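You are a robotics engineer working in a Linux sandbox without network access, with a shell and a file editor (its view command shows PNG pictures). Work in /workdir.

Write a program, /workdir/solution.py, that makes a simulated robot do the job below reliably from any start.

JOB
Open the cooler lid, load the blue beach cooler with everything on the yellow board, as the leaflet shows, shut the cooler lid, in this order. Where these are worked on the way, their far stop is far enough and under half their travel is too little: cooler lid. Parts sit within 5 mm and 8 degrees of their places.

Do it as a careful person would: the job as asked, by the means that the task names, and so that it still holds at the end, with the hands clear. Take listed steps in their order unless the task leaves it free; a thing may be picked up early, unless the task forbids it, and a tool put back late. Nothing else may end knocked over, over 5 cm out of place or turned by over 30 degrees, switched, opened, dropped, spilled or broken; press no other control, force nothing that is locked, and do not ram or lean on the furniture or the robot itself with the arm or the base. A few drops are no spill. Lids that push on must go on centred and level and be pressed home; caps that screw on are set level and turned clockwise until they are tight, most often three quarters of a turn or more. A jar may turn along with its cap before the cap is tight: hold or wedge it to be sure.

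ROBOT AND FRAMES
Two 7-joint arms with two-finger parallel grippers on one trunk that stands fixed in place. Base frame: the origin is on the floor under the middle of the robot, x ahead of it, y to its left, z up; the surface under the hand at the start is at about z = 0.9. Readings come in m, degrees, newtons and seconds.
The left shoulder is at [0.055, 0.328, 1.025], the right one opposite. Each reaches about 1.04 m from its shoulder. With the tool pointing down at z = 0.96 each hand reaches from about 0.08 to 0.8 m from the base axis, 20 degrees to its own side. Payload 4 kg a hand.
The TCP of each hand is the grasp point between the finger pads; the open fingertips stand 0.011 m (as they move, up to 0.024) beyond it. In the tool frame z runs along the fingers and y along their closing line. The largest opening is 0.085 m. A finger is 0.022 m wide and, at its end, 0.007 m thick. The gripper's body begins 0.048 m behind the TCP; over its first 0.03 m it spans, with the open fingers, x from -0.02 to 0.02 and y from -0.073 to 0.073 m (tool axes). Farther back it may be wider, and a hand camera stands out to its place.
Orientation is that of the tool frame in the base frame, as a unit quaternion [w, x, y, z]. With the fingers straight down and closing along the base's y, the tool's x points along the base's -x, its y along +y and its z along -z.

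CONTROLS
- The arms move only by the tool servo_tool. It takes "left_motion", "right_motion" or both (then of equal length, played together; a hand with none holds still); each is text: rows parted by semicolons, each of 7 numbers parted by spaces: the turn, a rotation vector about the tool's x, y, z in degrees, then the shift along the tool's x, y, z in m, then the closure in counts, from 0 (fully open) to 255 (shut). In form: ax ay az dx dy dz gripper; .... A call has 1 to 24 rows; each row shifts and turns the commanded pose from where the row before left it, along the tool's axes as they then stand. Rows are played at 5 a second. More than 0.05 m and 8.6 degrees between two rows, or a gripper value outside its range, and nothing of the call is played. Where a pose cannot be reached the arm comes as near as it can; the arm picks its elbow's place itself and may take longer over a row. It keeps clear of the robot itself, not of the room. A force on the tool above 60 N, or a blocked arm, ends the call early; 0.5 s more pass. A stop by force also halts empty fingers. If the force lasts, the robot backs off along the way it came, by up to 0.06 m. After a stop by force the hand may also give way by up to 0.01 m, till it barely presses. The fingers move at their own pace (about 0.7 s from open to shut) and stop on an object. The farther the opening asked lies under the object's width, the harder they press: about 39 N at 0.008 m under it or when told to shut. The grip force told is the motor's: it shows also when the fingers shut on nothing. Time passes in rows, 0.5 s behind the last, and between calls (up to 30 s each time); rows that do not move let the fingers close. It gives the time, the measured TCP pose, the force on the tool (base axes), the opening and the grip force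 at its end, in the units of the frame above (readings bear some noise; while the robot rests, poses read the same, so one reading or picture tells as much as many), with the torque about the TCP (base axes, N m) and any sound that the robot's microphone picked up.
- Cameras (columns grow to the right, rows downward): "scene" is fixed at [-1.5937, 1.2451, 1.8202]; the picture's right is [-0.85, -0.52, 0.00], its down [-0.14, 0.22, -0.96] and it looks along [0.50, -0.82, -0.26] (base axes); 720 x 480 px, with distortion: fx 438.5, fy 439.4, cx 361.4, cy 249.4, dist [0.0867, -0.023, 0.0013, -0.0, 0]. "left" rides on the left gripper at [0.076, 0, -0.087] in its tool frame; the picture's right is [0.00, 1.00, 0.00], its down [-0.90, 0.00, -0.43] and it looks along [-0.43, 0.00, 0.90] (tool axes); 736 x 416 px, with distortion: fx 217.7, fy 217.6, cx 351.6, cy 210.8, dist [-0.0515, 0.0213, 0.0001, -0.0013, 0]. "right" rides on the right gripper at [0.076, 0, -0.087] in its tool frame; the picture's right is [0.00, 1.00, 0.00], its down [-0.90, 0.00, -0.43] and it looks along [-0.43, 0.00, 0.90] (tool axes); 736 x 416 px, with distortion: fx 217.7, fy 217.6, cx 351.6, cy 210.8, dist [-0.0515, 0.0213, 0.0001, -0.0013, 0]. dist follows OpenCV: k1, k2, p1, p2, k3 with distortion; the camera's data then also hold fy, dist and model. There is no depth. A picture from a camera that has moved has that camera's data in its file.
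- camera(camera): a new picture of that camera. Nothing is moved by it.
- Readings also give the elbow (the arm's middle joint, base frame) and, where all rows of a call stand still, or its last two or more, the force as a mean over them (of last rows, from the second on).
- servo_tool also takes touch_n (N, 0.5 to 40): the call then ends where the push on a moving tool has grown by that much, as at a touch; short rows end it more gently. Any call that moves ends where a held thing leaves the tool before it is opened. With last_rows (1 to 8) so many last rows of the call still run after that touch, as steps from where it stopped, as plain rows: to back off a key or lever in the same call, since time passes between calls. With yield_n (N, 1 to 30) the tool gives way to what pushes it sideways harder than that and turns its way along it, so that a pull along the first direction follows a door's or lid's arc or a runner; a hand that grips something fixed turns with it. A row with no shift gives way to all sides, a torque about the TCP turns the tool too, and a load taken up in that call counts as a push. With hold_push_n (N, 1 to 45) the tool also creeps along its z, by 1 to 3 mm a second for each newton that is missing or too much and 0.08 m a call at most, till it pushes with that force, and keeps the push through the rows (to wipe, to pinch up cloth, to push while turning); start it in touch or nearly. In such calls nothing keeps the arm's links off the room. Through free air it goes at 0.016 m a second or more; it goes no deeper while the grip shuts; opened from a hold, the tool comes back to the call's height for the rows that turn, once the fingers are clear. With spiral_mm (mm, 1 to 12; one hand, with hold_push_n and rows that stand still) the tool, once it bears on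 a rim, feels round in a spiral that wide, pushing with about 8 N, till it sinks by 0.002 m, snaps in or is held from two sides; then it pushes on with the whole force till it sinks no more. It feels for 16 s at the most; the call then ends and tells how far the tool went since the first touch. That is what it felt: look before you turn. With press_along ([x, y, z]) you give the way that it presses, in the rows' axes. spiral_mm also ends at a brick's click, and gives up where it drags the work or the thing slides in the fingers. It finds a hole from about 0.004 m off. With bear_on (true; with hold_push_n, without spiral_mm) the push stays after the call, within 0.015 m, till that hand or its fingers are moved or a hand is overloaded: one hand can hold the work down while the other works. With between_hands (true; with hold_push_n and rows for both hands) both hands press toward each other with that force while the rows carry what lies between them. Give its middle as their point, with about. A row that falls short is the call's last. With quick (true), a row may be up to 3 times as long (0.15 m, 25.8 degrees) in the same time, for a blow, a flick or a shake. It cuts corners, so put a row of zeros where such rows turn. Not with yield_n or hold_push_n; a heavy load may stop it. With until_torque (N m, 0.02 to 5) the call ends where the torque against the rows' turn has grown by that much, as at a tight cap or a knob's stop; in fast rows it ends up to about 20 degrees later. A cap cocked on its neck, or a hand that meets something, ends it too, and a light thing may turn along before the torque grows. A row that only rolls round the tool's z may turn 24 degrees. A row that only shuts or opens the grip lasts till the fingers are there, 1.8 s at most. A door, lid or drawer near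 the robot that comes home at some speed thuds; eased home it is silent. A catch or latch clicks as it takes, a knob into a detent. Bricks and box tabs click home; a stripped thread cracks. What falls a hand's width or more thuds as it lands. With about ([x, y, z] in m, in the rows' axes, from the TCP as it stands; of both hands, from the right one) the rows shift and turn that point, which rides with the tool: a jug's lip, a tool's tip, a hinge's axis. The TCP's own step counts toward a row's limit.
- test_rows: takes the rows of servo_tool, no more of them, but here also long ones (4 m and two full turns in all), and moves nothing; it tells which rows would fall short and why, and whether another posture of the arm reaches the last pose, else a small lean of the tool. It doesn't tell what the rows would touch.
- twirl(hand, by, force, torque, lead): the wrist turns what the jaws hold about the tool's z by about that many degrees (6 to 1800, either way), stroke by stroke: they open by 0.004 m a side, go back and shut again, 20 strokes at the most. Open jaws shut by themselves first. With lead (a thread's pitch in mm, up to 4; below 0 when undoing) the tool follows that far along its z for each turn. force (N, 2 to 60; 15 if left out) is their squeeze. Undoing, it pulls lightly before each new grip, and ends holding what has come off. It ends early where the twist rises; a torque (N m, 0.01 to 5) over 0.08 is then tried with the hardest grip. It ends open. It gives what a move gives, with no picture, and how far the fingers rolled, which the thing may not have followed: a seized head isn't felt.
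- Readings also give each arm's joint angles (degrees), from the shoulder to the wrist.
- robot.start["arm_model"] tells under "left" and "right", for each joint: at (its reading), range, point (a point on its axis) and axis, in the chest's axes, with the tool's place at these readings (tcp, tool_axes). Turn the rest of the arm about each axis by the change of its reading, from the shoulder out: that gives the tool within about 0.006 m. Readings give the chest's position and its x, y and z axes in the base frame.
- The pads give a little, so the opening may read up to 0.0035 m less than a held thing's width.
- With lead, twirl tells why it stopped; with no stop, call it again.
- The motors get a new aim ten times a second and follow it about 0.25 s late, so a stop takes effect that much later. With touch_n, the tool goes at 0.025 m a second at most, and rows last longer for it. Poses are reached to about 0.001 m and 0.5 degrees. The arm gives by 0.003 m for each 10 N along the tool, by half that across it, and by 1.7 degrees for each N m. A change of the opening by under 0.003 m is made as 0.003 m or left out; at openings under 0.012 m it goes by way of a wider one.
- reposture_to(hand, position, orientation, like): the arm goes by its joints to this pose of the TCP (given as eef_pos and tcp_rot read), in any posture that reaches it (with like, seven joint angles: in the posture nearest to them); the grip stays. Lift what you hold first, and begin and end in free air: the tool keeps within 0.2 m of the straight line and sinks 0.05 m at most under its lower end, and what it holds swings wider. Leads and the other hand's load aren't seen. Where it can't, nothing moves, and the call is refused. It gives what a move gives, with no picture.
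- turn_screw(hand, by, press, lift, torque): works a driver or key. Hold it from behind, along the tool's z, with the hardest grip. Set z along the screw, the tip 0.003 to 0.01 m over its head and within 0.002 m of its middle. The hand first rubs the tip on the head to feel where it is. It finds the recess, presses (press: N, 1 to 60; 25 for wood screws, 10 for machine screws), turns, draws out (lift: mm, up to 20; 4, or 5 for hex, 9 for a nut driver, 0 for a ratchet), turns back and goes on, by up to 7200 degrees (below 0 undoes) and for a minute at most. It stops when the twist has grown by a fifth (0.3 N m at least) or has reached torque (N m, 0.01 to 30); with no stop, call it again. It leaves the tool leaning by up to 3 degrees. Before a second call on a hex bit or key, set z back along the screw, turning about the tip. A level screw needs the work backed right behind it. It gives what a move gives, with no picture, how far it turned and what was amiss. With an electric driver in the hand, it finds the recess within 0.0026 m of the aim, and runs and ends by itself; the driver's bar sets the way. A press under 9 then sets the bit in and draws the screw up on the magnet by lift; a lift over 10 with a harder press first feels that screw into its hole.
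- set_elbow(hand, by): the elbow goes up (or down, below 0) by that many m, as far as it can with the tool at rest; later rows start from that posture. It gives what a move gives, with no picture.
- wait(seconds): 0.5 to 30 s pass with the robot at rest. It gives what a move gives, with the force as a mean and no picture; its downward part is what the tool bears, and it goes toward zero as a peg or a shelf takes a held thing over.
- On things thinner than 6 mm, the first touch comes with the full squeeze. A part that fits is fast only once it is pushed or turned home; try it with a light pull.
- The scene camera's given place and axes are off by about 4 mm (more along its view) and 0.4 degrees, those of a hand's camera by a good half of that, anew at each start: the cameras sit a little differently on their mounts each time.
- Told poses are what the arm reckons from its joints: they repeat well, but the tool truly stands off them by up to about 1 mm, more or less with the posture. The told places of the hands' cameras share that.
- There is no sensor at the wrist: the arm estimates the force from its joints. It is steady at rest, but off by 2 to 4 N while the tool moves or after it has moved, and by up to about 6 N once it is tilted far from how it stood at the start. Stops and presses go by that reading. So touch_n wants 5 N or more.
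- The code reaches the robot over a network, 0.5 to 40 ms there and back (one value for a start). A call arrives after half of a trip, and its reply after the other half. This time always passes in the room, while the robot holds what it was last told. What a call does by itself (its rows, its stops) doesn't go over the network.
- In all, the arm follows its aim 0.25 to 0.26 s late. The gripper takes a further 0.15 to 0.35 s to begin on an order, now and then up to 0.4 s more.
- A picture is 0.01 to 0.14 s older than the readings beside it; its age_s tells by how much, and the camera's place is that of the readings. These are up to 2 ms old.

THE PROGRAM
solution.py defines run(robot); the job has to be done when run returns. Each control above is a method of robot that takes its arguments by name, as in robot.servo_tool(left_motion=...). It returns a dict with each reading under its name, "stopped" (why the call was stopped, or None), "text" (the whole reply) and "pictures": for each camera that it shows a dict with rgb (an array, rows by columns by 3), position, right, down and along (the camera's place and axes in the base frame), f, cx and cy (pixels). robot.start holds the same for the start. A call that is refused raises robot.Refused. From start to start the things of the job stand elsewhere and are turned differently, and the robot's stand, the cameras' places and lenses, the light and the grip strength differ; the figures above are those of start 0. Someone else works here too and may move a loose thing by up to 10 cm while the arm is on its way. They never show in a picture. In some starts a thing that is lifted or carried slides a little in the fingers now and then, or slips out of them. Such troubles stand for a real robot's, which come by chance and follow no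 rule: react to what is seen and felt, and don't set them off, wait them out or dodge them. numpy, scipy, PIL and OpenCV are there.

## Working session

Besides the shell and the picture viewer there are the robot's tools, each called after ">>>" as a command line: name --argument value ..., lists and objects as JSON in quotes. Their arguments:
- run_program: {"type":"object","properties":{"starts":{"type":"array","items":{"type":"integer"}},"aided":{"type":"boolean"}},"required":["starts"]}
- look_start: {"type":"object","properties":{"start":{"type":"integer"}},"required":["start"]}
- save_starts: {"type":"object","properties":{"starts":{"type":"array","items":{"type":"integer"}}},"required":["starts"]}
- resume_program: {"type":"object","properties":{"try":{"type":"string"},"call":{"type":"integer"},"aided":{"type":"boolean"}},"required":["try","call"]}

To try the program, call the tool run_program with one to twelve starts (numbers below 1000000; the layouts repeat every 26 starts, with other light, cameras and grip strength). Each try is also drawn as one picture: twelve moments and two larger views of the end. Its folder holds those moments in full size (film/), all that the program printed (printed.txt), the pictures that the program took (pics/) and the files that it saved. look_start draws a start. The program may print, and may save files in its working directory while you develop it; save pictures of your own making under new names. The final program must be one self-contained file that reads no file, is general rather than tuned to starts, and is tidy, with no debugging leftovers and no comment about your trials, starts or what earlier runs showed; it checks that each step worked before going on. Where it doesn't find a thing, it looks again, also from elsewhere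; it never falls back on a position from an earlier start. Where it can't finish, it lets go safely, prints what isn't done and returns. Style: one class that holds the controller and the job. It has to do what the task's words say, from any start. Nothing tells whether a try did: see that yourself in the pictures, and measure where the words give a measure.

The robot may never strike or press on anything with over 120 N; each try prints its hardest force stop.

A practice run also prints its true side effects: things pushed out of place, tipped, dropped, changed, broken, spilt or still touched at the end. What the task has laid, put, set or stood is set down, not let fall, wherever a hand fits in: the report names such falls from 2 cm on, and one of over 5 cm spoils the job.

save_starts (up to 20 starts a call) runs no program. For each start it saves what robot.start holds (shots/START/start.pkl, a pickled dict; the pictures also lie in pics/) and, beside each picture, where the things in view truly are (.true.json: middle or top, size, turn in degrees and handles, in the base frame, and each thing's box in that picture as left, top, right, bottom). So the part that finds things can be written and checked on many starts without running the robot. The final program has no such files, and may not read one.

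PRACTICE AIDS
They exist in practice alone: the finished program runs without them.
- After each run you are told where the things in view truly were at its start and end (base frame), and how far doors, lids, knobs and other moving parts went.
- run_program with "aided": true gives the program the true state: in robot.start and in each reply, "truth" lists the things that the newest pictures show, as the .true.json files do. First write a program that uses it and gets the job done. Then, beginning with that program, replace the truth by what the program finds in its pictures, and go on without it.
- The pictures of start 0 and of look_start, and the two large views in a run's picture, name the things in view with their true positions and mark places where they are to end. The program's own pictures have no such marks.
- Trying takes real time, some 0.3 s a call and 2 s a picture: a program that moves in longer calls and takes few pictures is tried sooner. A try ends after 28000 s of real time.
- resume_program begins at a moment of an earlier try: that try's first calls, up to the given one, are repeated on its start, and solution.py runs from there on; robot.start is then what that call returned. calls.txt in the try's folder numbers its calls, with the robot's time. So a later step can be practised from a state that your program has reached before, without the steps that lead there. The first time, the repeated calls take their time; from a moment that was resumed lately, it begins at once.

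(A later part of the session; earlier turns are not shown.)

```bash
cd /workdir; cat src/job.py
```

```text
SIDE = {"left": 1, "right": -1}
SAFE = RIM + 0.075
STEM = 0.006
LANES = [side * y for side in (1, -1) for y in (0.15, 0.2145, 0.255, 0.295, 0.335, 0.378)]
UPRIGHT = np.cos(np.radians(5))


class Trouble(Exception):
    """A step went wrong; the hand backs off and the step is tried anew."""


class CoolerJob:
    def __init__(self, robot):
        self.robot, self.state = robot, robot.start
        self.mounts = {hand: camera_mount(robot.start["pictures"][hand]) for hand in SIDE}
        self.hand, self.width = "left", OPENING
        self.cooler = self.board = self.overview = self.way_back = None
        self.nest = shift(z=FLOOR)
        self.done, self.loaded, self.tried, self.latched, self.failures = [], [], [], False, 0
        self.likely = {"thermometer": -0.32, "marker": 0.32}

    # ---- Controller: one hand works at a time, the other waits aside.

    def reading(self, name):
        return self.state[f"{self.hand}_{name}"]

    def tcp(self):
        w, x, y, z = self.reading("tcp_rot")
        pose = shift(*self.reading("eef_pos"))
        pose[:3, :3] = Rotation.from_quat([x, y, z, w]).as_matrix()
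        return pose

    def rows(self, poses, step, angle):
        """The rows that lead straight from pose to pose, none longer than the step and the angle."""
        closure = int(np.clip(round(255 * (1 - self.width / OPENING)), 0, 255))
        rows = []
        for start, end in zip([self.tcp(), *poses], poses):
            count = int(max(1, *np.ceil(np.divide(gap(start, end), (step, angle)))))
            change = offset(inv(start) @ end) / count
            for done in range(count):
                row = np.r_[np.degrees(change[3:]), Rotation.from_rotvec(-done * change[3:]).apply(change[:3])]
                rows.append(" ".join(f"{value:.5f}" for value in row) + f" {closure}")
        return rows

    def reaches(self, poses):
        with suppress(self.robot.Refused):
            return "fall short" not in self.robot.test_rows(**{f"{self.hand}_motion": "; ".join(self.rows(poses, 1, 180))})["text"]
        return False

    def play(self, poses, step=0.04, **options):
        """Runs straight from pose to pose; tells whether the way was gone to its end."""
        rows = self.rows(poses, step, min(7.5, 250 * step))
        for first in range(0, len(rows), 24):
            self.state = self.robot.servo_tool(**{f"{self.hand}_motion": "; ".join(rows[first:first + 24])}, **options)
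            if "left the tool" in self.state["text"] and self.way_back:
                raise Trouble("the part slipped out of the fingers")
            if self.state["stopped"] or "out of reach" in self.state["text"]:
                return False
        return True

    def move(self, *poses, step=0.04):
        done = self.play(poses, step)
        distance, angle = gap(self.tcp(), poses[-1])
        if not done or distance > 0.006 or angle > 3:
            raise Trouble(f"the {self.hand} hand did not get where it was sent")

    def feel(self, pose, force=6, step=0.005):
        """Creeps to a pose until something is touched twice; gives the distance that is left."""
        for _ in range(2):
            if self.play([pose], step, touch_n=force):
                break
        return gap(self.tcp(), pose)[0]

    def grip(self, width):
        self.width = width
        self.play([self.tcp()])
        return self.reading("gripper_width")

    def look(self):
        self.reply = self.robot.camera(camera=self.hand)
        picture, opening = self.reply["pictures"][self.hand], self.reading("gripper_width")
        if self.mounts[self.hand][1] < 0.8 and opening > 0.084:
            self.mounts[self.hand] = max(self.mounts[self.hand], camera_mount(picture), key=lambda item: item[1])
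        return View(picture, self.mounts[self.hand][0], opening)

    def wrist(self, pose, hand=None):
        """Where the wrist stands from the shoulder."""
        return pose[:3, 3] - 0.309 * pose[:3, 2] - [0.06, 0.33 * SIDE[hand or self.hand], 1.025]

    def stretch(self, pose, hand=None):
        return np.linalg.norm(self.wrist(pose, hand))

    def azimuth(self, pose):
        x, y, _ = self.wrist(pose)
        return np.degrees(np.arctan2(y, x))

    def roll(self, pose):
        """Roughly the last joint's angle."""
        return wrap(np.degrees(np.arctan2(pose[0, 1], -pose[1, 1])) - self.azimuth(pose))

    def eased(self, pose, about=None):
        """The pose, leaned about a point as little as brings it into reach."""
        pivot = shift(*(pose if about is None else about)[:3, 3])
        leaned = [pivot @ turn("y", -lean) @ inv(pivot) @ pose for lean in range(35)]
        return next((pose for pose in leaned if self.stretch(pose) < 0.715), leaned[-1])

    def reposture(self, pose):
        x, y, z, w = Rotation.from_matrix(pose[:3, :3]).as_quat()
        like = [-self.azimuth(pose), 0, 0, 85, 0, 70, self.roll(pose)]
        self.state = self.robot.reposture_to(hand=self.hand, position=pose[:3, 3].tolist(), orientation=[w, x, y, z], like=like)

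    def way_round(self, here, pose):
        """A straight way on which the wrist turns in the direction that its last joint allows."""
        twist = self.roll(pose) - self.roll(here)
        shares = (0.25, 0.5, 0.75) if abs(twist) > 90 else ()
        return [blend(here @ turn("z", -twist * k), pose @ turn("z", twist * (1 - k)), k) for k in shares] + [pose]

    def swing(self, pose):
        self.move(*self.way_round(self.tcp(), pose))

    def route(self, pose, height=SAFE):
        """The way to a pose over all that stands on the counter."""
        start, end = (self.eased(at_height(p, max(p[2, 3], height))) for p in (self.tcp(), pose))
        return [start, *self.way_round(start, end), pose]

    def travel(self, pose):
        self.move(*self.route(pose))

    def unwind(self, pose):
        """Takes the empty hand high over the board and from there to a pose, in a plain posture."""
        here, self.width = self.tcp(), OPENING
        high = shift(*([0.35, np.clip(pose[1, 3], -0.35, 0.35), 1.26] - here[:3, 3])) @ here
        if not self.play([self.eased(at_height(here, max(here[2, 3], SAFE))), plumbed(high)]):
            here = plumbed(self.tcp())
            self.play([self.eased(at_height(here, here[2, 3] + 0.02)), self.eased(at_height(here, 1.22))])
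        if self.tcp()[2, 3] < SAFE + 0.03:
            self.reposture(self.eased(at_height(plumbed(here), 1.26)))
        self.reposture(pose)

    def park(self):
        self.unwind(shift(0.30, 0.52 * SIDE[self.hand], 1.30) @ tool(30 * SIDE[self.hand], 20))

    def limber(self):
        """Opens the hand, and unwinds the arm if its joints have wandered far."""
        self.width, joints = OPENING, np.abs(self.reading("joint angles"))
        if max(joints[0], joints[2]) > 70 or joints[5] > 112 or joints[6] > 100:
            self.unwind(shift(0.36, 0.28 * SIDE[self.hand], 1.26) @ tool(0, 20))

    def approach(self, hand, pose):
        """Brings this hand, empty and open, to a pose."""
        if hand != self.hand:
            self.park()
            self.hand = hand
        self.limber()
        self.travel(pose)

    def viewpoint(self, target, distance, attitude, up=12):
        """The tool's pose at which its camera sees the target from that far, clear of the fingers."""
        sight = place(attitude @ turn("y", -up), [0, 0, distance]) + place(attitude, CAMERA[:3, 3])
        return shift(*(target - sight)) @ attitude

    def take(self, pose, width, *lift):
        """Creeps to a grasp, shuts the fingers on something of that width and lifts it along the given shifts."""
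        if self.feel(pose) > 0.005:
            raise Trouble("the fingers met something on their way")
        opening = self.width
        if abs(self.grip(0.0) - width) > 0.004:
            self.grip(opening)
            raise Trouble("the fingers did not close on the part")
        grasp = self.tcp()
        self.way_back = opening, [change @ grasp for change in reversed(lift)], grasp
        self.move(*(change @ grasp for change in lift), step=0.01)
        return grasp

    def release(self, width):
        self.way_back = None
        self.grip(width)

    def back_off(self):
        """Puts back what the hand still holds and takes it up to where it is clear of everything."""
        way_back, self.way_back, self.overview = self.way_back, None, None
        if way_back and self.grip(0.0) > 0.003:
            opening, above, grasp = way_back
            with suppress(Trouble, self.robot.Refused):
                high = self.eased(at_height(above[0], SAFE + 0.13))
                if not self.play(self.route(high, high[2, 3])):
                    self.reposture(high)
                self.move(above[0])
                self.move(*above, step=0.01)
                self.feel(grasp)
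            self.grip(opening)
        here = self.tcp()
        self.play([self.eased(at_height(here, here[2, 3] + 0.04)), self.eased(at_height(here, max(here[2, 3] + 0.04, SAFE)))], 0.02)
        self.grip(OPENING)
        self.limber()

    # ---- The lid

    def see_cooler(self, view, shut=False):
        """Brings the cooler's pose up to date; tells whether it was found."""
        for reach in (0.012, 0.12):
            pose, support = find_cooler(view, self.cooler, shut, reach, reach)
            if support > (0.55 if shut else 0.7):
                self.cooler = pose
                return True
        return False

    def search_cooler(self):
        for x, y, pitch in ((0.36, -0.2, 45), (0.4, -0.05, 40), (0.4, -0.4, 40)):
            self.approach("right", shift(x, y, 1.27) @ tool(0, pitch))
            pose, support = find_cooler(self.look(), shift(0.65, y + 0.05), True, 0.2, 0.36)
            if support > 0.52:
                return pose
        raise Trouble("the cooler was not found")

    def lid_angle(self):
        if self.cooler is None:
            self.cooler = self.search_cooler()
        self.approach("right", self.cooler @ shift(-0.2, 0.02 * self.failures, RIM + 0.14) @ tool(0, 62))
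        view = self.look()
        if not (self.see_cooler(view) or self.see_cooler(view, shut=True)):
            raise Trouble("the cooler was not found")
        return find_lid(view, self.cooler)

    def look_inside(self):
        self.width = OPENING
        self.travel(self.eased(self.cooler @ shift(-0.065, 0, RIM + 0.11) @ tool(0, 25), self.cooler @ shift(z=RIM)))
        view = self.look()
        if not self.see_cooler(view):
            raise Trouble("the open cooler was not found")
        return view

    def is_open(self):
        return self.lid_angle() > 98 and self.look_inside() is not None

    def lid_hold(self, angle):
        """The tool's pose with the lid's tab between the fingers."""
        tab = HINGE @ turn("y", angle) @ shift(np.interp(angle, [45, 80], [-0.2245, -0.223]), 0, 0.013)
        return self.cooler @ shift(*tab[:3, 3]) @ tool(0, np.interp(angle, [0, 45, 85, 108], [52, 66, 66, 56])) @ shift(z=-0.0076)

    def take_lid(self):
        angle = self.lid_angle()
        angle = 0 if angle < 5 else 108 if angle > 100 else angle
        self.move(self.lid_hold(angle) @ shift(z=-0.05))
        if angle == 0 and not self.see_cooler(self.look(), shut=True):
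            raise Trouble("the lid's tab was not found")
        self.move(self.lid_hold(angle) @ shift(z=-0.03))
        if self.feel(self.lid_hold(angle)) > 0.005:
            raise Trouble("the fingers met the lid")
        if abs(self.grip(0.076) - 0.08) > 0.0015:
            self.leave_lid()
            raise Trouble("the fingers did not close on the lid's tab")
        return angle

    def leave_lid(self):
        self.grip(OPENING)
        self.play([self.tcp() @ shift(z=-0.06)], step=0.02)

    def open_lid(self):
        angle = self.take_lid()
        self.play([self.lid_hold(between) for between in np.r_[np.arange(angle + 3, 106, 3), 106]])
        self.leave_lid()

    def shut_lid(self):
        angle = self.take_lid()
        if self.play([self.lid_hold(between) for between in np.arange(angle - 3, 8, -3)]):
            for between in range(min(7, int(angle)), -5, -1):
                self.play([self.lid_hold(between)])
                pressed = self.reading("force")[2] > 30
                self.latched = "click" in self.state["text"] or (pressed and self.tcp()[2, 3] < self.lid_hold(0)[2, 3] + 0.002)
                if self.latched or pressed:
                    break
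        self.leave_lid()

    # ---- The insert, the stones and the packs

    def survey(self, aside=0.0):
        middle = self.cooler @ shift(-0.27, 0.07) if self.board is None else self.board
        pose = middle @ shift(-0.05, aside, 1.22) @ tool(0, 22)
        self.approach("left" if pose[1, 3] > 0.06 else "right", pose)
        self.overview = self.look()
        if self.board is None:
            board, support = find_board(self.overview, middle)
            self.board = board if support > 0.42 else None

    def locate(self, name):
        """Where a part stands: by the last overview or else by new ones, in its holder or anywhere on the board."""
        part = PARTS[name]
        for aside in (0.0, -0.15, 0.15):
            if aside or self.overview is None:
                self.survey(aside)
            if self.board is None:
                continue
            top = self.board @ shift(z=BOARD)
            patches = [(top @ shift(y=y), 0.02, 0.006, [np.eye(4)], 0.001) for y in part.holders]
            patches += [(top @ shift(y=aside), 0.1, 0.3 if part.holders else 0.14, turns("z", range(-90, 90, 4)), 0.003, 6)]
            if part.holders:
                patches += [(top @ shift(0, np.sign(aside) * 0.24, 0.004), 0.04, 0.16, turns("x", range(-44, 45, 4)), 0.002, 8)]
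            for patch in patches:
                pose = find_standing(self.overview, part, self.board, *patch)
                if pose is not None:
                    return pose
        raise Trouble(f"the {name} was not found")

    def see_standing(self, name, near):
        upright, attitudes = shift(*near[:3, 3]) @ turn("z", heading(near)), turns("z", (-2, 0, 2))
        if PARTS[name].holders and near[2, 2] < UPRIGHT:
            attitudes = [inv(upright) @ near @ lean for lean in turns("x", (-4, 0, 4))]
        pose = find_standing(self.look(), PARTS[name], self.board, upright, 0.012, 0.008, attitudes, 0.001)
        if pose is None:
            raise Trouble(f"the {name} is no longer where it was")
        return pose

    def pick(self, name, pose, hand, opening):
        """Lifts a standing part; gives its pose in the tool's frame and the way on to above the cooler's rim."""
        part, azimuth = PARTS[name], np.degrees(np.arctan2(pose[1, 3] - 0.33 * SIDE[hand], 0.6))
        if name == "insert" and abs(wrap(heading(pose) - azimuth)) > 90:
            pose = pose @ turn("z", 180)
        self.approach(hand, self.viewpoint(place(pose, [0, 0, 0.06]), 0.27, turn("x", 0.4 * azimuth) @ tool(0, 20)))
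        pose = self.see_standing(name, pose)
< truncated lines 323-455 >
... else 22)]
        lookouts.sort(key=lambda item: (abs(item[0] - self.likely[name]), bool(item[1]) != self.failures % 2))
        best, merit, others = None, 0.0, [(COOLER_BULK, self.cooler), *others]
        for y, lean in lookouts:
            target = place(self.board, [0, y, BOARD])
            self.approach(self.pin_hand(target), self.viewpoint(target, 0.37, turn("x", lean) @ tool(0, 15), up=16))
            for found, support, pose in find_pins(self.look(), name, self.board, others, xs, np.clip([y - 0.26, y + 0.26], *ys)):
                doubt = 0.1 * self.tries_at(pose, 360) + 0.4 * max(0, abs(place(inv(self.board), pose[:3, 3])[1] - self.likely[name]) - 0.2)
                if found > 1.45 and support > 0.42 and found - doubt > merit:
                    best, merit = pose, found - doubt
            if merit > 1.9:
                break
        return best

    def tries_at(self, pose, within):
        """How often this step has been tried at this place, with an attitude within so many degrees."""
        return sum(distance < 0.025 and angle < within for distance, angle in (gap(pose, tried) for tried in self.tried))

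    def see_pin(self, name, near, earlier=None):
        """The pin's pose by a new picture, alone or together with an earlier one."""
        view, walls = self.look(), [(TRAY, self.board)]
        if earlier is None:
            x, y, _ = place(inv(self.board), near[:3, 3])
            found = find_pins(view, name, self.board, [], (x - 0.06, x + 0.06), (y - 0.06, y + 0.06), [near])
            _, support, pose = max(found, key=lambda item: item[0] + item[1])
        else:
            pose, support = fit_pin([earlier, view], name, self.board, near, walls)
            support = min(support, fit([view], PARTS[name].shape, pose, (1, 1, 1, 1, 1, 1), walls)[1])
        if support < 0.43:
            raise Trouble(f"the {name} is no longer where it was")
        return pose, view

    def clearance(self, pose, opening):
        """Least distances of the gripper from the surfaces below and from what stands on them."""
        tip, half = fingertip(opening), opening / 2
        outline = [(0.011, 0, tip), (0.011, half, tip), (0.011, half + 0.007, tip), (0.011, half + 0.013, tip - 0.006),
                   (0.014, half + 0.014, tip - 0.04), (0.014, half + 0.031, tip - 0.047), (0.018, 0.066, -0.075),
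                   (0.038, 0.03, -0.105), (0.045, 0.045, -0.25)]
        line = np.concatenate([np.linspace(a, b, 5) for a, b in zip(outline, outline[1:])])
        points = [line * [sx, sy, 1] for sx in np.linspace(-1, 1, 7) for sy in (-1, 1)]
        points.append([[x, y, z] for x, z in ((0.088, -0.087), (0.1, -0.11), (-0.053, -0.087)) for y in (-0.02, 0.02)])
        points = place(pose, np.concatenate(points))
        x, y, z = place(inv(self.board), points).T
        floor = np.minimum(z - COUNTER, np.max([abs(x) - 0.107, abs(y) - 0.462, z - BOARD], 0))
        things = [np.max([abs(x) - 0.05, abs(abs(y)[:, None] - WALLS).min(1) - 0.0023, z - BOARD - 0.032], 0),
                  np.maximum(np.hypot(x, abs(y) - 0.41) - 0.009, z - BOARD - 0.032),
                  np.maximum(y + 0.464, 0.87 * (0.55 * (z - BOARD) - 0.12 - x))]
        if not self.loaded:
            things += [np.maximum(abs(abs(y) - middle) - 0.013, np.hypot(x, z - BOARD - 0.0485) - radius)
                       for middle, radius in ((0.335, 0.0575), (0.255, 0.0575), (0.18, 0.07))]
        x, y, z = place(inv(self.cooler), points).T
        things += [np.max([abs(x) - 0.106, abs(y) - 0.146, z - RIM], 0), np.max([abs(x + 0.07) - 0.075, abs(y) - 0.16, abs(z - 1.0) - 0.03], 0)]
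        return floor.min(), np.min(things)

    def pinches(self, name, pose, rest, like):
        """Ways to pinch a pin and lay it down at rest, best first: the tool's poses there and here, and the width held."""
        def strain(grasp, width):
            floor, things = self.clearance(grasp, width + 0.01)
            excesses = (0.0012 - floor, 0.008 - things, 0.001 - things, abs(self.roll(grasp)) - 140, grasp[2, 2] + 0.65,
                        0.36 - self.stretch(grasp), self.stretch(grasp) - 0.7)
            return np.maximum(excesses, 0) @ (400, 100, 800, 0.025, 3, 10, 30)

        part, upward = PARTS[name], np.degrees(np.arctan2(-pose[2, 1], -pose[2, 0]))
        rolls = range(0, 360, 15) if abs(pose[2, 2]) > 0.8 else upward + np.arange(-36, 37, 12)
        if name == "marker":
            rolls = [roll for roll in rolls if abs(wrap(roll, 180)) < 60]
        places = [(-along, STEM) for along in (0.02, 0.016, 0.028, 0.036)] + [(part.head / 2, part.width)]
        options = []
        for pitch, spin in product((90, 75, 105, 62, 118, 135), (0, 180)):
            holds = []
            for (along, width), depth in product(places, (0.008, 0.006, 0.004, 0.0025)):
                hold = shift(z=along) @ tool(0, pitch, spin) @ shift(z=depth - fingertip(width))
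                on_head = max(0, 0.015 + 0.014 * max(0, -hold[2, 2]) + along * abs(hold[0, 2])) if along < 0 else 0.001
                cost = strain(rest @ hold, width) + 400 * on_head - 30 * depth + abs(pitch - 90) / 300 + 8 * abs(along + 0.02)
                holds.append((cost, hold, width))
            for roll in rolls:
                rolled, aslant = pose @ turn("z", roll), abs(wrap(roll, 180)) * (name == "marker")
                cost, hold, width = min(((cost + strain(rolled @ hold, width) + aslant * (width + 0.004), hold, width)
                                         for cost, hold, width in holds), key=lambda item: item[0])
                grasp = rolled @ hold
                cost += (1 + grasp[2, 2]) / 3
                if cost < 2.5 + self.failures / 4:
                    change = 0 if like is None else min(gap(like, grasp)[1] / 100, 0.4)
                    options.append((cost + change + 0.3 * self.tries_at(grasp, 20), grasp, rest @ hold, width))
        return [option[1:] for option in sorted(options, key=lambda option: option[0])]

    def is_clear(self, way, margin):
        poses = [blend(a, b, share) for a, b in zip(way, way[1:]) for share in np.arange(1, 7) / 6]
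        return all(self.clearance(pose, self.width)[1] > margin for pose in poses)

    def plan_pinch(self, name, pose, rest, like=None):
        """The best pinch that the arm can carry through: the way to before it, the grasp, its width and the way on to the rest."""
        here = self.tcp()
        for grasp, down, width in self.pinches(name, pose, rest, like)[:40]:
            way_in, high, self.width = [], at_height(here, max(here[2, 3], BOARD + 0.16)), width + 0.01
            if like is None or gap(like, grasp)[0] > 0.03 or gap(like, grasp)[1] > 26:
                way_in = [high, *self.way_round(high, grasp @ shift(z=-0.16)), grasp @ shift(z=-0.085)]
            for height in BOARD + np.array([0.09 if self.loaded else 0.17, 0.21]):
                start = at_height(grasp @ shift(z=-0.08), height)
                way_on = [start, *self.way_round(start, at_height(down, height)), shift(z=0.03) @ down, down]
                if (self.is_clear([*way_in, grasp @ shift(z=-0.05)], 0) and self.is_clear(way_on[:-2], 0.004)
                        and self.reaches([*way_in, grasp @ shift(z=-0.05), grasp, *way_on, shift(z=0.12) @ down])):
                    return way_in, grasp, width, way_on
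        return None

    def rake(self, head):
        """Pushes a pin that lies between the empty holders out along its lane, with shut fingers."""
        x, y, _ = place(inv(self.board), head)
        lane = min(LANES, key=lambda lane: abs(lane - y))
        if self.loaded and -0.07 < x < 0.09 and abs(lane - y) < 0.02:
            start, end = (self.board @ shift(along, lane, BOARD + 0.003 + fingertip(0)) @ tool(90) for along in (x - 0.07, max(x, 0.051)))
            self.width = 0.0
            self.travel(shift(z=0.045) @ start)
            if self.feel(start) < 0.005:
                self.feel(end)

    def lay_out(self, name, pose, rest):
        """Pinches a pin, by its stem if there is room, and lays it down again as given."""
        hand = self.pin_hand(pose[:3, 3])
        if self.failures % 2 and abs(pose[1, 3]) < 0.2:
            hand = "left" if hand == "right" else "right"
        lean = 20 if hand == "right" and pose[1, 3] > self.board[1, 3] - 0.15 else -20
        self.tried.append(pose)
        self.approach(hand, self.viewpoint([*pose[:2, 3], BOARD + 0.02], 0.28, turn("x", lean) @ tool(0, 15)))
        pose, view = self.see_pin(name, pose)
        self.overview = grasp = None
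        try:
            for _ in range(4):
                plan = self.plan_pinch(name, pose, rest, grasp)
                if plan is None:
                    self.rake(place(pose, [0, 0, PARTS[name].head / 2]))
                    raise Trouble(f"the {name} lay where the {self.hand} hand could not get at it")
                way_in, grasp, width, way_on = plan
                if not way_in:
                    break
                self.move(*way_in)
                pose, _ = self.see_pin(name, pose, view)
        finally:
            self.tried += [] if grasp is None else [grasp]
        self.move(grasp @ shift(z=-0.05), grasp @ shift(z=-0.03))
        roofed = self.clearance(shift(z=0.04) @ grasp, width)[1] < 0.004
        self.take(grasp, width, shift(*(-0.04 * grasp[:3, 2])) if roofed else shift(z=0.04))
        self.move(*way_on[:-1])
        self.feel(way_on[-1], step=0.003)
        self.release(width + 0.024)
        self.move(shift(z=0.04) @ way_on[-1], step=0.02)
        self.move(shift(z=0.12) @ way_on[-1])

    def secure_thermometer(self):
        """Lays the thermometer safely if it could roll off the board's front edge."""
        name, insert = "thermometer", self.locate("insert")
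        pose = self.locate_pin(name, (-0.13, -0.07), (-0.49, -0.14), [(INSERT_BULK, insert)])
        if pose is not None:
            on_board = inv(self.board) @ pose
            x, _, z = place(on_board, [0, 0, 0.007])
            if z > BOARD + 0.011 and x + 0.105 < 0.018 * abs(on_board[1, 2]):
                self.lay_out(name, pose, self.lying(name, -0.06, -0.295, 180))

    def load_pin(self, name):
        part, rest = PARTS[name], self.lying(name, 0, 0.085, 98)

        def at_rest(pose):
            return gap(pose, rest)[0] < 0.03 and pose[:3, 2] @ rest[:3, 2] > 0.94 and pose[:3, 0] @ rest[:3, 0] > 0.9

        pose = self.locate_pin(name)
        if pose is None:
            raise Trouble(f"the {name} was not found")
        if not at_rest(pose):
            self.lay_out(name, pose, rest)
            self.likely[name] = 0.0
        self.approach("right", self.viewpoint(rest[:3, 3], 0.25, tool(90, 35)))
        pose, view = self.see_pin(name, rest)
        if not at_rest(pose):
            raise Trouble(f"the {name} did not stay where it was laid")
        grasp = pose @ part.hold @ shift(z=-0.02)
        self.move(shift(z=0.08) @ grasp, shift(z=0.025) @ grasp)
        pose, _ = self.see_pin(name, pose, view)
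        self.width = part.width + 0.016
        self.move(shift(z=0.02) @ pose @ part.hold)
        held = inv(self.take(pose @ part.hold, part.width, shift(z=0.03))) @ pose
        held[1, 3] = 0
        beside = self.cooler @ shift(-0.17, 0, RIM + 0.1) @ tool(0, 24, 180)
        before_wall = self.seat("thermometer") @ shift(z=0.122) @ inv(held)
        self.move(shift(z=0.19) @ self.tcp(), beside, before_wall)
        held = self.aim(name, held)
        self.move(self.posed(self.seat(name) @ shift(z=0.1), held))
        self.lower(self.seat(name), held, 0.048, 0.028, 0.01)
        self.release(part.width + 0.005)
        here = self.tcp()
        self.move(shift(z=0.04) @ here, step=0.01)
        self.move(shift(-0.03, 0, 0.1) @ here, self.cooler @ shift(-0.15, 0, RIM + 0.13) @ tool(90, 0))

    def see_dial(self):
        """Where the seated thermometer stands, and by how many degrees its dial has yet to turn."""
        seat, self.width = self.seat("thermometer"), 0.038
        self.move(*self.route(shift(z=0.035) @ seat @ DIAL_HOLD, RIM + 0.01))
        pose, needle, support = find_dial(self.look(), seat)
        if support < 0.5:
            raise Trouble("the dial was not found")
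        return shift(*(pose[:2, 3] - seat[:2, 3])) @ seat, wrap(NEEDLE - needle)

    def turn_dial(self):
        """Turns the thermometer in its tube, in strokes for which it is raised clear of the packs."""
        for _ in range(7):
            pose, angle = self.see_dial()
            if abs(angle) < 3:
                break
            stroke = np.clip(angle, -45, 45)
            raised = shift(z=min(0.013, 0.003 + abs(stroke) / 2000)) @ pose
            self.move(shift(z=0.012) @ pose @ DIAL_HOLD, step=0.02)
            self.feel(pose @ DIAL_HOLD)
            self.grip(0.0)
            self.play([raised @ DIAL_HOLD, self.eased(raised @ turn("z", stroke) @ DIAL_HOLD)], step=0.02)
            self.grip(0.038)
            self.move(self.eased(shift(z=0.018) @ self.tcp()), step=0.02)

    # ---- The job

    def insist(self, step, action, check, tries):
        """Repeats a step until it is seen to have worked."""
        self.tried = []
        for failures in range(tries):
            self.failures = failures
            try:
                if not (failures and check()):
                    action()
                    if not check():
                        print(f"{step}: not seen to have worked")
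                        continue
                self.done.append(step)
                return True
            except (Trouble, self.robot.Refused) as trouble:
                print(f"{step}: {trouble}")
                with suppress(Trouble, self.robot.Refused):
                    self.back_off()
        return False

    def work(self):
        """Does the steps in their order, as far as they can be done."""
        if not self.insist("open the lid", self.open_lid, self.is_open, 4):
            return
        self.insist("secure the thermometer", self.secure_thermometer, lambda: True, 1)
        for name, part in PARTS.items():
            load = self.load_pin if part.head else getattr(self, "load_" + name.split()[-1])
            if not self.insist(name, lambda: load(name), lambda: self.is_loaded(name), 9 if part.head else 6):
                return
            self.loaded.append(name)
            if name == "thermometer":
                self.insist("turn the dial upright", self.turn_dial, lambda: abs(self.see_dial()[1]) < 5, 3)
        self.insist("shut the lid", self.shut_lid, lambda: self.latched and self.lid_angle() < 5, 4)

    def run(self):
        self.work()
        with suppress(Trouble, self.robot.Refused):
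            self.park()
        undone = [step for step in ("open the lid", *PARTS, "turn the dial upright", "shut the lid") if step not in self.done]
        print("Not done: " + ", ".join(undone) if undone else "The cooler is loaded and shut.")


def run(robot):
    CoolerJob(robot).run()
```

```bash
cd /workdir; sed -n 318,460p src/job.py
```

```text
        part, azimuth = PARTS[name], np.degrees(np.arctan2(pose[1, 3] - 0.33 * SIDE[hand], 0.6))
        if name == "insert" and abs(wrap(heading(pose) - azimuth)) > 90:
            pose = pose @ turn("z", 180)
        self.approach(hand, self.viewpoint(place(pose, [0, 0, 0.06]), 0.27, turn("x", 0.4 * azimuth) @ tool(0, 20)))
        pose = self.see_standing(name, pose)
        self.swing(pose @ shift(z=0.06) @ part.hold)
        pose = self.see_standing(name, pose)
        self.width = opening
        self.move(pose @ shift(z=0.035) @ part.hold)
        lift = [shift(*0.045 * pose[:3, 2])]
        if name == "insert":
            far = place(pose, np.c_[rounded(0.0835, 0.1232, 0.0135), np.zeros(20)])[:, 0].max()
            clear_of_handle = min(0, self.cooler[0, 3] - 0.157 - far)
            lift = [shift(z=0.012), shift(clear_of_handle, 0, 0.012), shift(clear_of_handle, 0, 0.057)]
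        held = inv(self.take(pose @ part.hold, part.width, *lift)) @ pose
        here = self.tcp()
        aside = here[1, 3] - self.cooler[1, 3]
        return held, [shift(z=0.075) @ here, shift(0, np.clip(aside, -0.25, 0.25) - aside, 0.13) @ here]

    def seat(self, name):
        return self.cooler @ (shift(z=FLOOR) if name == "insert" else self.nest) @ PARTS[name].seat

    def contents(self):
        inside = [(PARTS[name].shape, self.cooler @ self.nest @ PARTS[name].seat) for name in self.loaded]
        return [(OPEN_COOLER, self.cooler), *inside]

    def posed(self, pose, held):
        """The tool's pose that brings the held part to this pose, leaned if that is out of reach."""
        return self.eased(pose @ inv(held), pose)

    def aim(self, name, held):
        """Measures anew how the part sits in the fingers."""
        view = self.look()
        pose, support = find_held(view, PARTS[name], view.tool @ held)
        if support < 0.5:
            raise Trouble(f"the {name} does not sit in the fingers as it was taken")
        seen = inv(view.tool) @ pose
        if PARTS[name].head and abs(place(inv(held) @ seen, [0, 0, -0.044])[0]) < 0.004:
            return blend(held, seen, 0.5)
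        return seen

    def lower(self, seat, held, over, inside, home):
        """Feels a part into its opening, a little aside if it strikes the edge, and on down. Heights are over the seat."""
        for x, y in ((0, 0), (0, 2.5), (0, -2.5), (2.5, 0), (-2.5, 0), (0, 5), (0, -5), (5, 0), (-5, 0)):
            aimed = shift(x / 1000, y / 1000) @ seat
            self.move(self.posed(aimed @ shift(z=over), held), step=0.02)
            if (self.feel(self.posed(aimed @ shift(z=inside), held), step=0.003) < 0.004
                    and self.feel(aimed @ shift(z=home) @ inv(held), force=7) < 0.013):
                return
            self.move(self.posed(aimed @ shift(z=over), held), step=0.02)
        raise Trouble("the part does not go into its place")

    def load_insert(self, name):
        held, way = self.pick(name, self.locate(name), "right", 0.04)
        rim = RIM - FLOOR
        self.move(*way, self.seat(name) @ shift(z=rim + 0.025) @ inv(held), step=0.03)
        held = self.aim(name, held)
        self.lower(self.seat(name), held, rim + 0.008, rim - 0.025, -0.002)
        self.release(0.04)
        self.move(shift(z=0.06) @ self.tcp(), step=0.03)

    def load_stone(self, name):
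        held, way = self.pick(name, self.locate(name), "right", 0.055)
        inward = -np.sign(PARTS[name].seat[1, 3])
        self.move(*way, self.posed(self.seat(name) @ shift(0, 0.02 * inward, 0.16), held), step=0.03)
        held = self.aim(name, held)
        way = [self.seat(name) @ shift(0, y * inward, z) for y, z in ((0.015, 0.13), (0.008, 0.1), (0.004, 0.07))]
        self.move(*(self.posed(pose, held) for pose in way), step=0.02)
        self.lower(self.seat(name), held, 0.047, 0.02, -0.0015)
        self.release(0.05)
        here = self.tcp()
        self.move(self.eased(shift(0, 0.008 * inward, 0.04) @ here), self.eased(shift(-0.06, 0.058 * inward, 0.1) @ here), step=0.02)

    def pack_hand(self, name, pose):
        """The hand that stretches least to take the pack and to seat it, and that stretch."""
        ends = pose @ shift(z=0.12) @ PARTS[name].hold, shift(z=0.04) @ self.seat(name) @ PARTS[name].hold
        stretches = {hand: max(self.stretch(end, hand) for end in ends) for hand in SIDE}
        return min(stretches.items(), key=lambda item: item[1] + 0.03 * (item[0] != self.hand))

    def stand_up(self, name, pose):
        """Sets a pack that leans out of the right hand's reach into the leftmost holder."""
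        held, way = self.pick(name, pose, "left", 0.055)
        holder = self.board @ shift(0, max(PARTS[name].holders), BOARD)
        self.move(way[0], self.posed(holder @ shift(z=0.125), held), step=0.03)
        self.lower(holder, self.aim(name, held), 0.045, 0.02, -0.0015)
        self.release(0.055)
        self.move(shift(z=0.06) @ self.tcp(), step=0.02)
        self.overview = None

    def load_pack(self, name):
        pose = self.locate(name)
        if pose[2, 2] < UPRIGHT and self.pack_hand(name, pose)[1] > 0.72:
            self.stand_up(name, pose)
            pose = self.locate(name)
        held, way = self.pick(name, pose, self.pack_hand(name, pose)[0], 0.055)
        outward = np.sign(PARTS[name].seat[1, 3])
        lean = shift(0, 0.001 * outward)
        if abs(PARTS[name].seat[1, 3]) > 0.05:
            lean = lean @ shift(z=0.0014) @ turn("x", 6 * outward)
        self.move(*way, self.posed(shift(z=0.16) @ self.seat(name) @ lean, held), step=0.03)
        held = self.aim(name, held)
        seat = self.seat(name) @ lean
        self.move(*(self.posed(shift(z=z) @ seat, held) for z in (0.12, 0.08)), step=0.02)
        self.lower(seat, held, 0.047, 0.02, -0.0015)
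        self.release(0.03)
        self.move(self.eased(shift(*0.035 * seat[:3, 2]) @ self.tcp()), step=0.01)
        self.move(self.eased(shift(-0.03, 0, 0.04) @ self.tcp()))

    def is_loaded(self, name):
        """Looks into the cooler: does the part sit in its place?"""
        view, part = self.look_inside(), PARTS[name]
        others = self.contents()[:1] + self.contents()[2:]
        if name != "insert":
            others.append((part.shape, self.seat(name)))
        guess = at_height(self.cooler @ self.nest, self.cooler[2, 3] + FLOOR)
        pose, support = seek(view, PARTS["insert"].shape, guess, 0.003, 0.003, [np.eye(4)], 0.001, (1.5, 1.5, 0.4, 0, 0, 0.7), others)[0]
        if support > 0.55:
            self.nest = inv(self.cooler) @ pose
        if name == "insert":
            return support > 0.6
        leans = (0,) if part.head else (-6, -3, 0, 3, 6)
        poses = [self.seat(name) @ turn("x", lean) for lean in leans]
        guess = search([view], part.shape, poses, lattice(0.003, 0.003, 0, 0.001), self.contents(), pitch=3)[0][1]
        pose, support = fit([view], part.shape, guess, (1, 1, 1, 2, 1, 1), self.contents())
        return support > (0.59 if "stone" in name else 0.5) and shade(view, part, pose) > 0.7

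    # ---- The pins: each is pinched by its stem, laid out in the board's middle and taken there by its head.

    def lying(self, name, x, y, stem):
        height = 0.0165 if name == "thermometer" else 0.0065
        return self.board @ shift(x, y, BOARD + height) @ turn("z", stem + 180) @ turn("y", 90)

    def pin_hand(self, point):
        return "left" if point[1] > self.board[1, 3] + 0.15 else "right"

    def locate_pin(self, name, xs=(-0.15, 0.22), ys=(-0.49, 0.58), others=()):
        """Looks over a patch of the board and the counter round it, first where the pin is likeliest."""
        lookouts = [(y, lean) for y in (-0.32, 0.0, 0.32) if ys[0] < y < ys[1] for lean in (0, -22 if y else 22)]
        lookouts.sort(key=lambda item: (abs(item[0] - self.likely[name]), bool(item[1]) != self.failures % 2))
        best, merit, others = None, 0.0, [(COOLER_BULK, self.cooler), *others]
        for y, lean in lookouts:
            target = place(self.board, [0, y, BOARD])
            self.approach(self.pin_hand(target), self.viewpoint(target, 0.37, turn("x", lean) @ tool(0, 15), up=16))
```

```bash
cd /workdir; cat src/geo.py src/shapes.py; cat dev3/spy.py; cat dev3/q4.py; cat dev3/res.py
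```

```text
from contextlib import suppress
from dataclasses import dataclass
from itertools import product

import cv2
import numpy as np
from scipy.spatial.transform import Rotation

COUNTER = 0.900
BOARD = COUNTER + 0.012
RIM = COUNTER + 0.165
FLOOR = COUNTER + 0.018
OPENING = 0.0852


def shift(x=0.0, y=0.0, z=0.0):
    pose = np.eye(4)
    pose[:3, 3] = x, y, z
    return pose


def turn(axis, degrees):
    pose = np.eye(4)
    pose[:3, :3] = Rotation.from_euler(axis, degrees, degrees=True).as_matrix()
    return pose


def nudge(change):
    """The pose of a shift (m) and a rotation vector (radians), given as six numbers."""
    pose = shift(*change[:3])
    pose[:3, :3] = Rotation.from_rotvec(change[3:]).as_matrix()
    return pose


def offset(pose):
    return np.r_[pose[:3, 3], Rotation.from_matrix(pose[:3, :3]).as_rotvec()]


def tool(yaw=0.0, pitch=0.0, spin=0.0):
    """Fingers down with the camera ahead, then pitched up, turned to a heading and spun about the fingers."""
    return turn("z", yaw) @ turn("y", -pitch) @ turn("x", 180) @ turn("z", spin)


def place(pose, points):
    return np.asarray(points) @ pose[:3, :3].T + pose[:3, 3]


def inv(pose):
    return np.linalg.inv(pose)


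def heading(pose):
    return np.degrees(np.arctan2(pose[1, 0], pose[0, 0]))


def wrap(angle, period=360.0):
    return (angle + period / 2) % period - period / 2


def gap(a, b):
    change = offset(inv(a) @ b)
    return np.linalg.norm(change[:3]), np.degrees(np.linalg.norm(change[3:]))


def blend(a, b, share):
    return a @ nudge(share * offset(inv(a) @ b))


def at_height(pose, z):
    return shift(z=z - pose[2, 3]) @ pose


def plumbed(pose):
    """The tool's pose, turned the short way until the fingers point down and a little ahead."""
    fingers, wanted = pose[:3, 2], tool(0, 15)[:3, 2]
    turned = pose.copy()
    turned[:3, :3] = Rotation.from_rotvec(unit(np.cross(fingers, wanted)) * np.arccos(min(fingers @ wanted, 1))).as_matrix() @ pose[:3, :3]
    return turned


def unit(vectors):
    return vectors / (np.linalg.norm(vectors, axis=-1, keepdims=True) + 1e-12)


def fingertip(width):
    """How far the fingertips stand beyond the grasp point at this opening."""
    return 0.011 + 0.93 * (np.sqrt(0.05715 ** 2 - (0.0376 - (OPENING - width) / 2) ** 2) - 0.043)


# Straight outlines of one open finger and of the palm, in the tool frame (two ends each).
FINGER_EDGES = np.array([
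    (11.0, 49.4, 7.2, 11.0, 44.0, 7.1), (8.0, 42.1, 8.8, -8.0, 43.7, 12.5), (-11.0, 43.1, 5.4, -11.0, 43.0, -25.5),
    (11.0, 44.5, 2.9, 11.0, 44.5, -25.1), (11.0, 49.8, -5.4, 11.0, 49.7, -25.5), (11.0, 49.3, -26.9, 11.0, 45.7, -26.8),
    (16.0, 31.4, -47.6, 16.0, 21.8, -58.9), (12.8, 70.9, -63.2, 12.8, 73.6, -42.4), (9.5, 15.8, -48.7, 9.5, 9.1, -48.7),
    (9.1, 7.2, -48.7, 9.1, 1.5, -50.3), (6.6, 68.8, -33.6, 6.6, 63.4, -31.7),
]) / 1000
# What one half of the gripper covers in the picture, open and shut.
FINGERS = np.array([
    [(11, 0, -48), (11, 26, -48), (-11, 43, -27), (-11, 43, 12), (11, 42, 10), (11, 56, 8), (13, 76, -34), (13, 76, -75)],
    [(11, 0, -48), (11, 0, -30), (-11, 0, -14), (-11, 0, 23), (11, 0, 21), (11, 14, 20), (13, 35, -21), (13, 68, -75)],
]) / 1000
ON_EDGE = turn("x", 90)
WALLS = (0.169, 0.191, 0.238, 0.272, 0.318, 0.352)  # of the holders, to either side of the board's middle


def finger_shape():
    ends = np.r_[FINGER_EDGES, FINGER_EDGES * [1, -1, 1, 1, -1, 1]]
    return Shape().edges(ends[:, :3], ends[:, 3:], [1, 0, 0], [1, 0, 0], True)


def lid_shape():
    shape = Shape().prism(rounded(0.1055, 0.144, 0.027), RIM + 0.005, RIM + 0.0223)
    return shape.box((-0.1237, -0.1), (-0.04, 0.04), (RIM + 0.0108, RIM + 0.0155))


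def cooler_shape(shut):
    if shut:
        return lid_shape().prism(rounded(0.104, 0.144, 0.025), RIM - 0.036, RIM)
    shape = Shape().prism(rounded(0.104, 0.144, 0.025), RIM - 0.036, RIM, hides=False).drawn(rounded(0.0856, 0.125, 0.014), RIM)
    for side in (1, -1):
        shape.box(sorted((0.0865 * side, 0.103 * side)), (-0.13, 0.13), (COUNTER, RIM - 0.001), seen=False)
        shape.box((-0.09, 0.09), sorted((0.126 * side, 0.143 * side)), (COUNTER, RIM - 0.001), seen=False)
    return shape


def board_shape():
    shape = Shape().prism(rounded(0.105, 0.46, 0.013), COUNTER, BOARD)
    for side in (1, -1):
        for y in WALLS:
            shape.box((-0.05, 0.05), (y * side - 0.0023, y * side + 0.0023), (BOARD, BOARD + 0.0325))
        shape.prism(circle(0.0085, 0, 0.41 * side, 12), BOARD, BOARD + 0.032)
    return shape


def insert_shape():
    shape = Shape().prism(rounded(0.0835, 0.1232, 0.0135), 0, 0.016).box((-0.0153, 0.0153), (-0.005, 0.005), (0.02, 0.122))
    for side in (1, -1):
        shape.box(sorted((0.0593 * side, 0.0633 * side)), (-0.122, 0.122), (0.016, 0.055))
        for y, half in ((0.0156, 0.0013), (0.0561, 0.0037), (0.0977, 0.0015), (0.1207, 0.0014)):
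            shape.box((-0.0593, 0.0593), (y * side - half, y * side + half), (0.016, 0.055))
        shape.prism(circle(0.0089, 0.048 * side, 0, 12), 0.02, 0.096).drawn(circle(0.004, 0.048 * side, 0, 12), 0.096)
    return shape


def stone_shape():
    shape = Shape().box((-0.0553, 0.0553), (-0.0067, 0.0067), (0, 0.0773))
    return shape.box((-0.0148, 0.0148), (-0.0065, 0.0065), (0.0773, 0.105))


def pack_shape():
    angles = np.linspace(-1.0, np.pi + 1.0, 28)
    return Shape().prism(np.c_[0.0574 * np.cos(angles), 0.0487 + 0.0574 * np.sin(angles)], -0.0126, 0.0126, ON_EDGE)


def thermometer_shape():
    return Shape().prism(circle(0.0156), 0, 0.014).prism(circle(0.0028, count=12), -0.0432, 0)


def marker_shape():
    return Shape().box((-0.0055, 0.0055), (-0.0147, 0.0147), (0.0004, 0.0275)).prism(circle(0.0028, count=12), -0.0432, 0)


@dataclass
class Part:
    shape: Shape
    colour: str
    spots: np.ndarray  # points that show that colour from above
    seat: np.ndarray  # its place in the insert
    hold: np.ndarray  # the tool's pose in its frame as it is loaded
    width: float  # between the fingers
    holders: tuple = ()  # where along the board it may stand
    head: float = 0.0  # a pin's length above its stem


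def stone(side):
    spots = [(x, 0, 0.105 if abs(x) < 0.015 else 0.078) for x in (-0.045, -0.03, -0.008, 0.008, 0.03, 0.045)]
    hold = shift(z=0.089) @ tool(90 * side, 28) @ shift(z=-fingertip(0.03))
    return Part(stone_shape(), "grey", spots, shift(0, 0.1095 * side, 0.02), hold, 0.031, (0.18 * side, -0.18 * side))


def pack(colour, y):
    spots = place(ON_EDGE, np.c_[circle(0.057, 0, 0.0487, 36)[5:14], np.zeros(9)])
    hold = shift(z=0.0485) @ tool(0, 24) @ shift(z=-0.036 - fingertip(0.026))
    return Part(pack_shape(), colour, spots, shift(0, y, 0.02), hold, 0.026, (-0.335, -0.255, 0.255, 0.335))


def pin(shape, colour, tube, head, width, grasp):
    spots = [(0, y, head * share) for y in (-0.01, 0, 0.01) for share in (0.3, 0.8)]
    hold = shift(*grasp) @ tool(0, 24, 180) @ shift(z=-fingertip(width))
    return Part(shape, colour, spots, shift(tube, 0, 0.099), hold, width, head=head)


# The leaflet's parts in the order of loading. A part's frame is under its foot, a pin's under its head.
PARTS = {
    "insert": Part(insert_shape(), "grey", [(x, 0, 0.122) for x in (-0.01, 0, 0.01)], np.eye(4),
                   shift(z=0.1) @ tool(0, 22) @ shift(z=0.004 - fingertip(0.01)), 0.01),
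    "left stone": stone(1),
    "right stone": stone(-1),
    "yellow pack": pack("yellow", 0.0785),
    "blue pack": pack("blue", 0.0355),
    "green pack": pack("green", -0.0785),
    "red pack": pack("red", -0.0355),
    "thermometer": pin(thermometer_shape(), "grey", 0.048, 0.014, 0.032, (0.002, 0, 0.004)),
    "marker": pin(marker_shape(), "orange", -0.048, 0.028, 0.030, (-0.0057, 0, 0.008)),
}
OPEN_COOLER, SHUT_COOLER, LID, TRAY = cooler_shape(False), cooler_shape(True), lid_shape(), board_shape()
COOLER_BULK = Shape().box((-0.105, 0.105), (-0.145, 0.145), (COUNTER, RIM)).box((-0.145, 0), (-0.165, 0.165), (0.97, 1.03))
INSERT_BULK = Shape().box((-0.088, 0.088), (-0.128, 0.128), (0, 0.058))
HINGE = shift(0.107, 0, RIM + 0.001)
NEEDLE = 53  # the needle's heading on the upright dial, as the leaflet shows it
DIAL_HOLD = shift(0.008, 0, 0.011) @ tool(0, 24) @ shift(z=-fingertip(0.031))


import pickle, traceback, sys
_AID
PINS = {n: dict(stem=0.044) for n in ("thermometer", "marker")}
class Spy(CoolerJob):
    def __init__(s, robot):
        s.log = open("log.txt", "w"); s.shots = []; s.last = things(robot.start); s.step = ""
        super().__init__(robot)
    def say(s, *a): print(f"{s.state['time_s']:6.1f}", *a, file=s.log, flush=True)
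    def play(s, poses, step=0.04, **o):
        try: return super().play(poses, step, **o)
        finally:
            r = s.state
            if len(poses):
                extra = [l[:140] for l in r["text"].split("\n") if "heard" in l or "reach" in l]
                s.say(sys._getframe(1).f_code.co_name, sys._getframe(2).f_code.co_name, s.hand[0], poses[-1][:3, 3].round(3), "e", ((s.tcp()[:3, 3] - poses[-1][:3, 3]) * 1000).round(1), "F", s.reading("force"),
                      "w", s.reading("gripper_width"), s.reading("finger_force"), "J", np.round(s.reading("joint angles")).astype(int), (r["stopped"] or "")[:110], *extra)
    def look(s):
        v = super().look(); r = s.reply; s.last = things(r); p = dict(r["pictures"][s.hand]); p["rgb"] = None
        tag = sys._getframe(1).f_code.co_name + "<" + sys._getframe(2).f_code.co_name
        s.shots.append(dict(hand=s.hand, name=s.step, tag=tag, truth=s.last, pic=p, tcp=s.tcp(), width=s.reading("gripper_width"), time=s.state["time_s"], cooler=s.cooler, board=s.board, nest=s.nest, loaded=list(s.loaded)))
        s.say("  LOOK", len(s.shots) - 1, s.step, tag); return v
    def judge(s, what, name, pose, limit):
        c = [t for t in s.last if t["name"] == NAMES.get(name, name.replace(" pack", " tortilla pack"))]
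        if not c: s.say("    ", what, name, pose[:3, 3].round(3)); return
        t = min(c, key=lambda t: np.linalg.norm(np.array(t["centre"]) - pose[:3, 3]))
        mid = t["size"][2] / 2 - (0.044 if name in PINS else 0)
        e = (place(pose, [0, 0, mid]) - t["centre"]) * 1000
        tilt = np.degrees(np.arccos(np.clip(pose[2, 2], -1, 1))) - t.get("tilt", 0)
        s.say("    ", what, name, t["centre"], t.get("yaw"), t.get("tilt"), "err", e.round(1), round(tilt))
        if (np.linalg.norm(e) > limit or abs(tilt) > limit + 2) and (what != "locate" or np.linalg.norm(e) > 40): print(round(s.state["time_s"]), "OFF", what, name, e.round(), round(tilt))
    def see_standing(s, name, near):
        p = super().see_standing(name, near); s.judge("standing", name, p, 4.5); return p
    def see_pin(s, name, near, earlier=None):
        p, v = super().see_pin(name, near, earlier); s.judge("pin", name, p, 5 if earlier else 25); return p, v
    def locate_pin(s, name, *a):
        p = super().locate_pin(name, *a)
        if p is not None: s.judge("locate", name, p, 25)
        else: s.say("     locate none")
        return p
    def aim(s, name, held):
        h = super().aim(name, held); s.judge("held", name, s.tcp() @ h, 3.5); s.say("     slide", (offset(inv(held) @ h) / np.repeat([1e-3, np.pi / 180], 3)).round(1)); return h
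    def see_dial(s):
        p, a = super().see_dial(); t = [t for t in s.last if "therm" in t["name"]]
        if t: s.say("     dial", a, "true", round(wrap(heading(s.seat("insert")) - 90 - t[0]["yaw"])), ((p[:2, 3] - t[0]["centre"][:2]) * 1000).round(1), t[0]["tilt"])
        return p, a
    def lid_angle(s):
        a = super().lid_angle(); s.say("     lid", round(a)); return a
    def lower(s, *a):
        t = s.state["time_s"]; super().lower(*a); s.say("     lowered in", round(s.state["time_s"] - t))
        if s.state["time_s"] - t > 12: print(round(t), "SLOW lower", s.step, round(s.state["time_s"] - t))
    def back_off(s):
        tb = sys.exc_info()[2]
        where = [f.name for f in traceback.extract_tb(tb)][2:] if tb else []
        print("   at", round(s.state["time_s"]), "shot", len(s.shots) - 1, ">".join(where)); s.say("TROUBLE", sys.exc_info()[1], where); super().back_off()
    def insist(s, what, *a):
        s.step = what; s.say("STEP", what); return super().insist(what, *a)
def run(robot):
    j = Spy(robot)
    try: j.run(); print(round(j.state["time_s"]))
    except Exception as e: print("CRASH", j.state["time_s"], repr(e)[:200], [(f.name, f.lineno) for f in traceback.extract_tb(e.__traceback__)])
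    pickle.dump(j.shots, open("shots.pkl", "wb"))
exec(open('/workdir/dev3/ev.py').read())
exec(open('/workdir/src/job.py').read())
run,i,name=sys.argv[1],int(sys.argv[2]),sys.argv[3]
s=shots(run)[i]; s['run']=run; v=view(s); t=[t for t in s['truth'] if name in t['name']][0]
x,y,_=place(inv(s['board']),t['centre']); f=find_pins(v,name,s['board'],[],(x-.06,x+.06),(y-.06,y+.06)); _,sup,p=max(f,key=lambda a:a[0]+a[1])
j=CoolerJob.__new__(CoolerJob); j.hand=s['hand']; j.cooler,j.board,j.loaded,j.tried,j.failures=s['cooler'],s['board'],s['loaded'],[],int(sys.argv[4])
print((inv(j.board)@p).round(3),sup)
t0=time.time(); O=j.pinches(name,p,j.lying(name,0,0.085,98),None); print(len(O),time.time()-t0)
for g,d,w in O[:8]: print(w,place(inv(j.board),g[:3,3]),g[:3,2],np.round(j.clearance(g,w+.01),4),round(j.roll(g)),round(j.roll(d)),round(j.stretch(g),2),round(j.stretch(d),2))
# usage: res.py RUN SHOT [extra.py] : builds solution.py to go on from that look; prints the call number
exec(open('/workdir/dev3/ev.py').read())
import subprocess,re
run,i=sys.argv[1],int(sys.argv[2]); s=shots(run)[i]; st=run.split('start')[1]
M={h:mount(run,h).tolist() for h in ('left','right')}
call=int(os.path.basename(s['file']).split('_')[0]); 
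code=f'''
_mounts = {M}
def run(robot):
    global camera_mount
    real = camera_mount; order = iter(("left", "right")); robot.start["pictures"] = dict(left=0, right=0)
    camera_mount = lambda p: (np.array(_mounts[next(order)]), 1.0)
    j = Spy(robot); camera_mount = real
    j.state = robot.wait(seconds=0.5); j.hand = {s['hand']!r}
    j.cooler, j.board, j.nest = (np.array(a) for a in {[s[k].tolist() for k in ('cooler','board','nest')]})
    j.loaded = {s['loaded']}
    try:
        if "practice" in globals(): practice(j)
        else:
            for name, part in PARTS.items():
                if name in j.loaded: continue
                load = j.load_pin if part.head else getattr(j, "load_" + name.split()[-1])
                print(name, j.insist(name, lambda: load(name), lambda: j.is_loaded(name), 3)); j.loaded.append(name); break
    except Exception as e: print("CRASH", j.state["time_s"], repr(e)[:200], [(f.name, f.lineno) for f in traceback.extract_tb(e.__traceback__)])
    pickle.dump(j.shots, open("shots.pkl", "wb"))
'''
open('/workdir/dev3/_res.py','w').write(code)
subprocess.run(['python3','/workdir/build.py','spy','/workdir/dev3/_res.py']+sys.argv[3:])
print(s['file'],s['time'],s['tag'])
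for l in open(f'/workdir/runs/{run}/calls.txt'):
    if 'camera' in l and f"{s['time']:.1f}" in l: print(l[:100])
```

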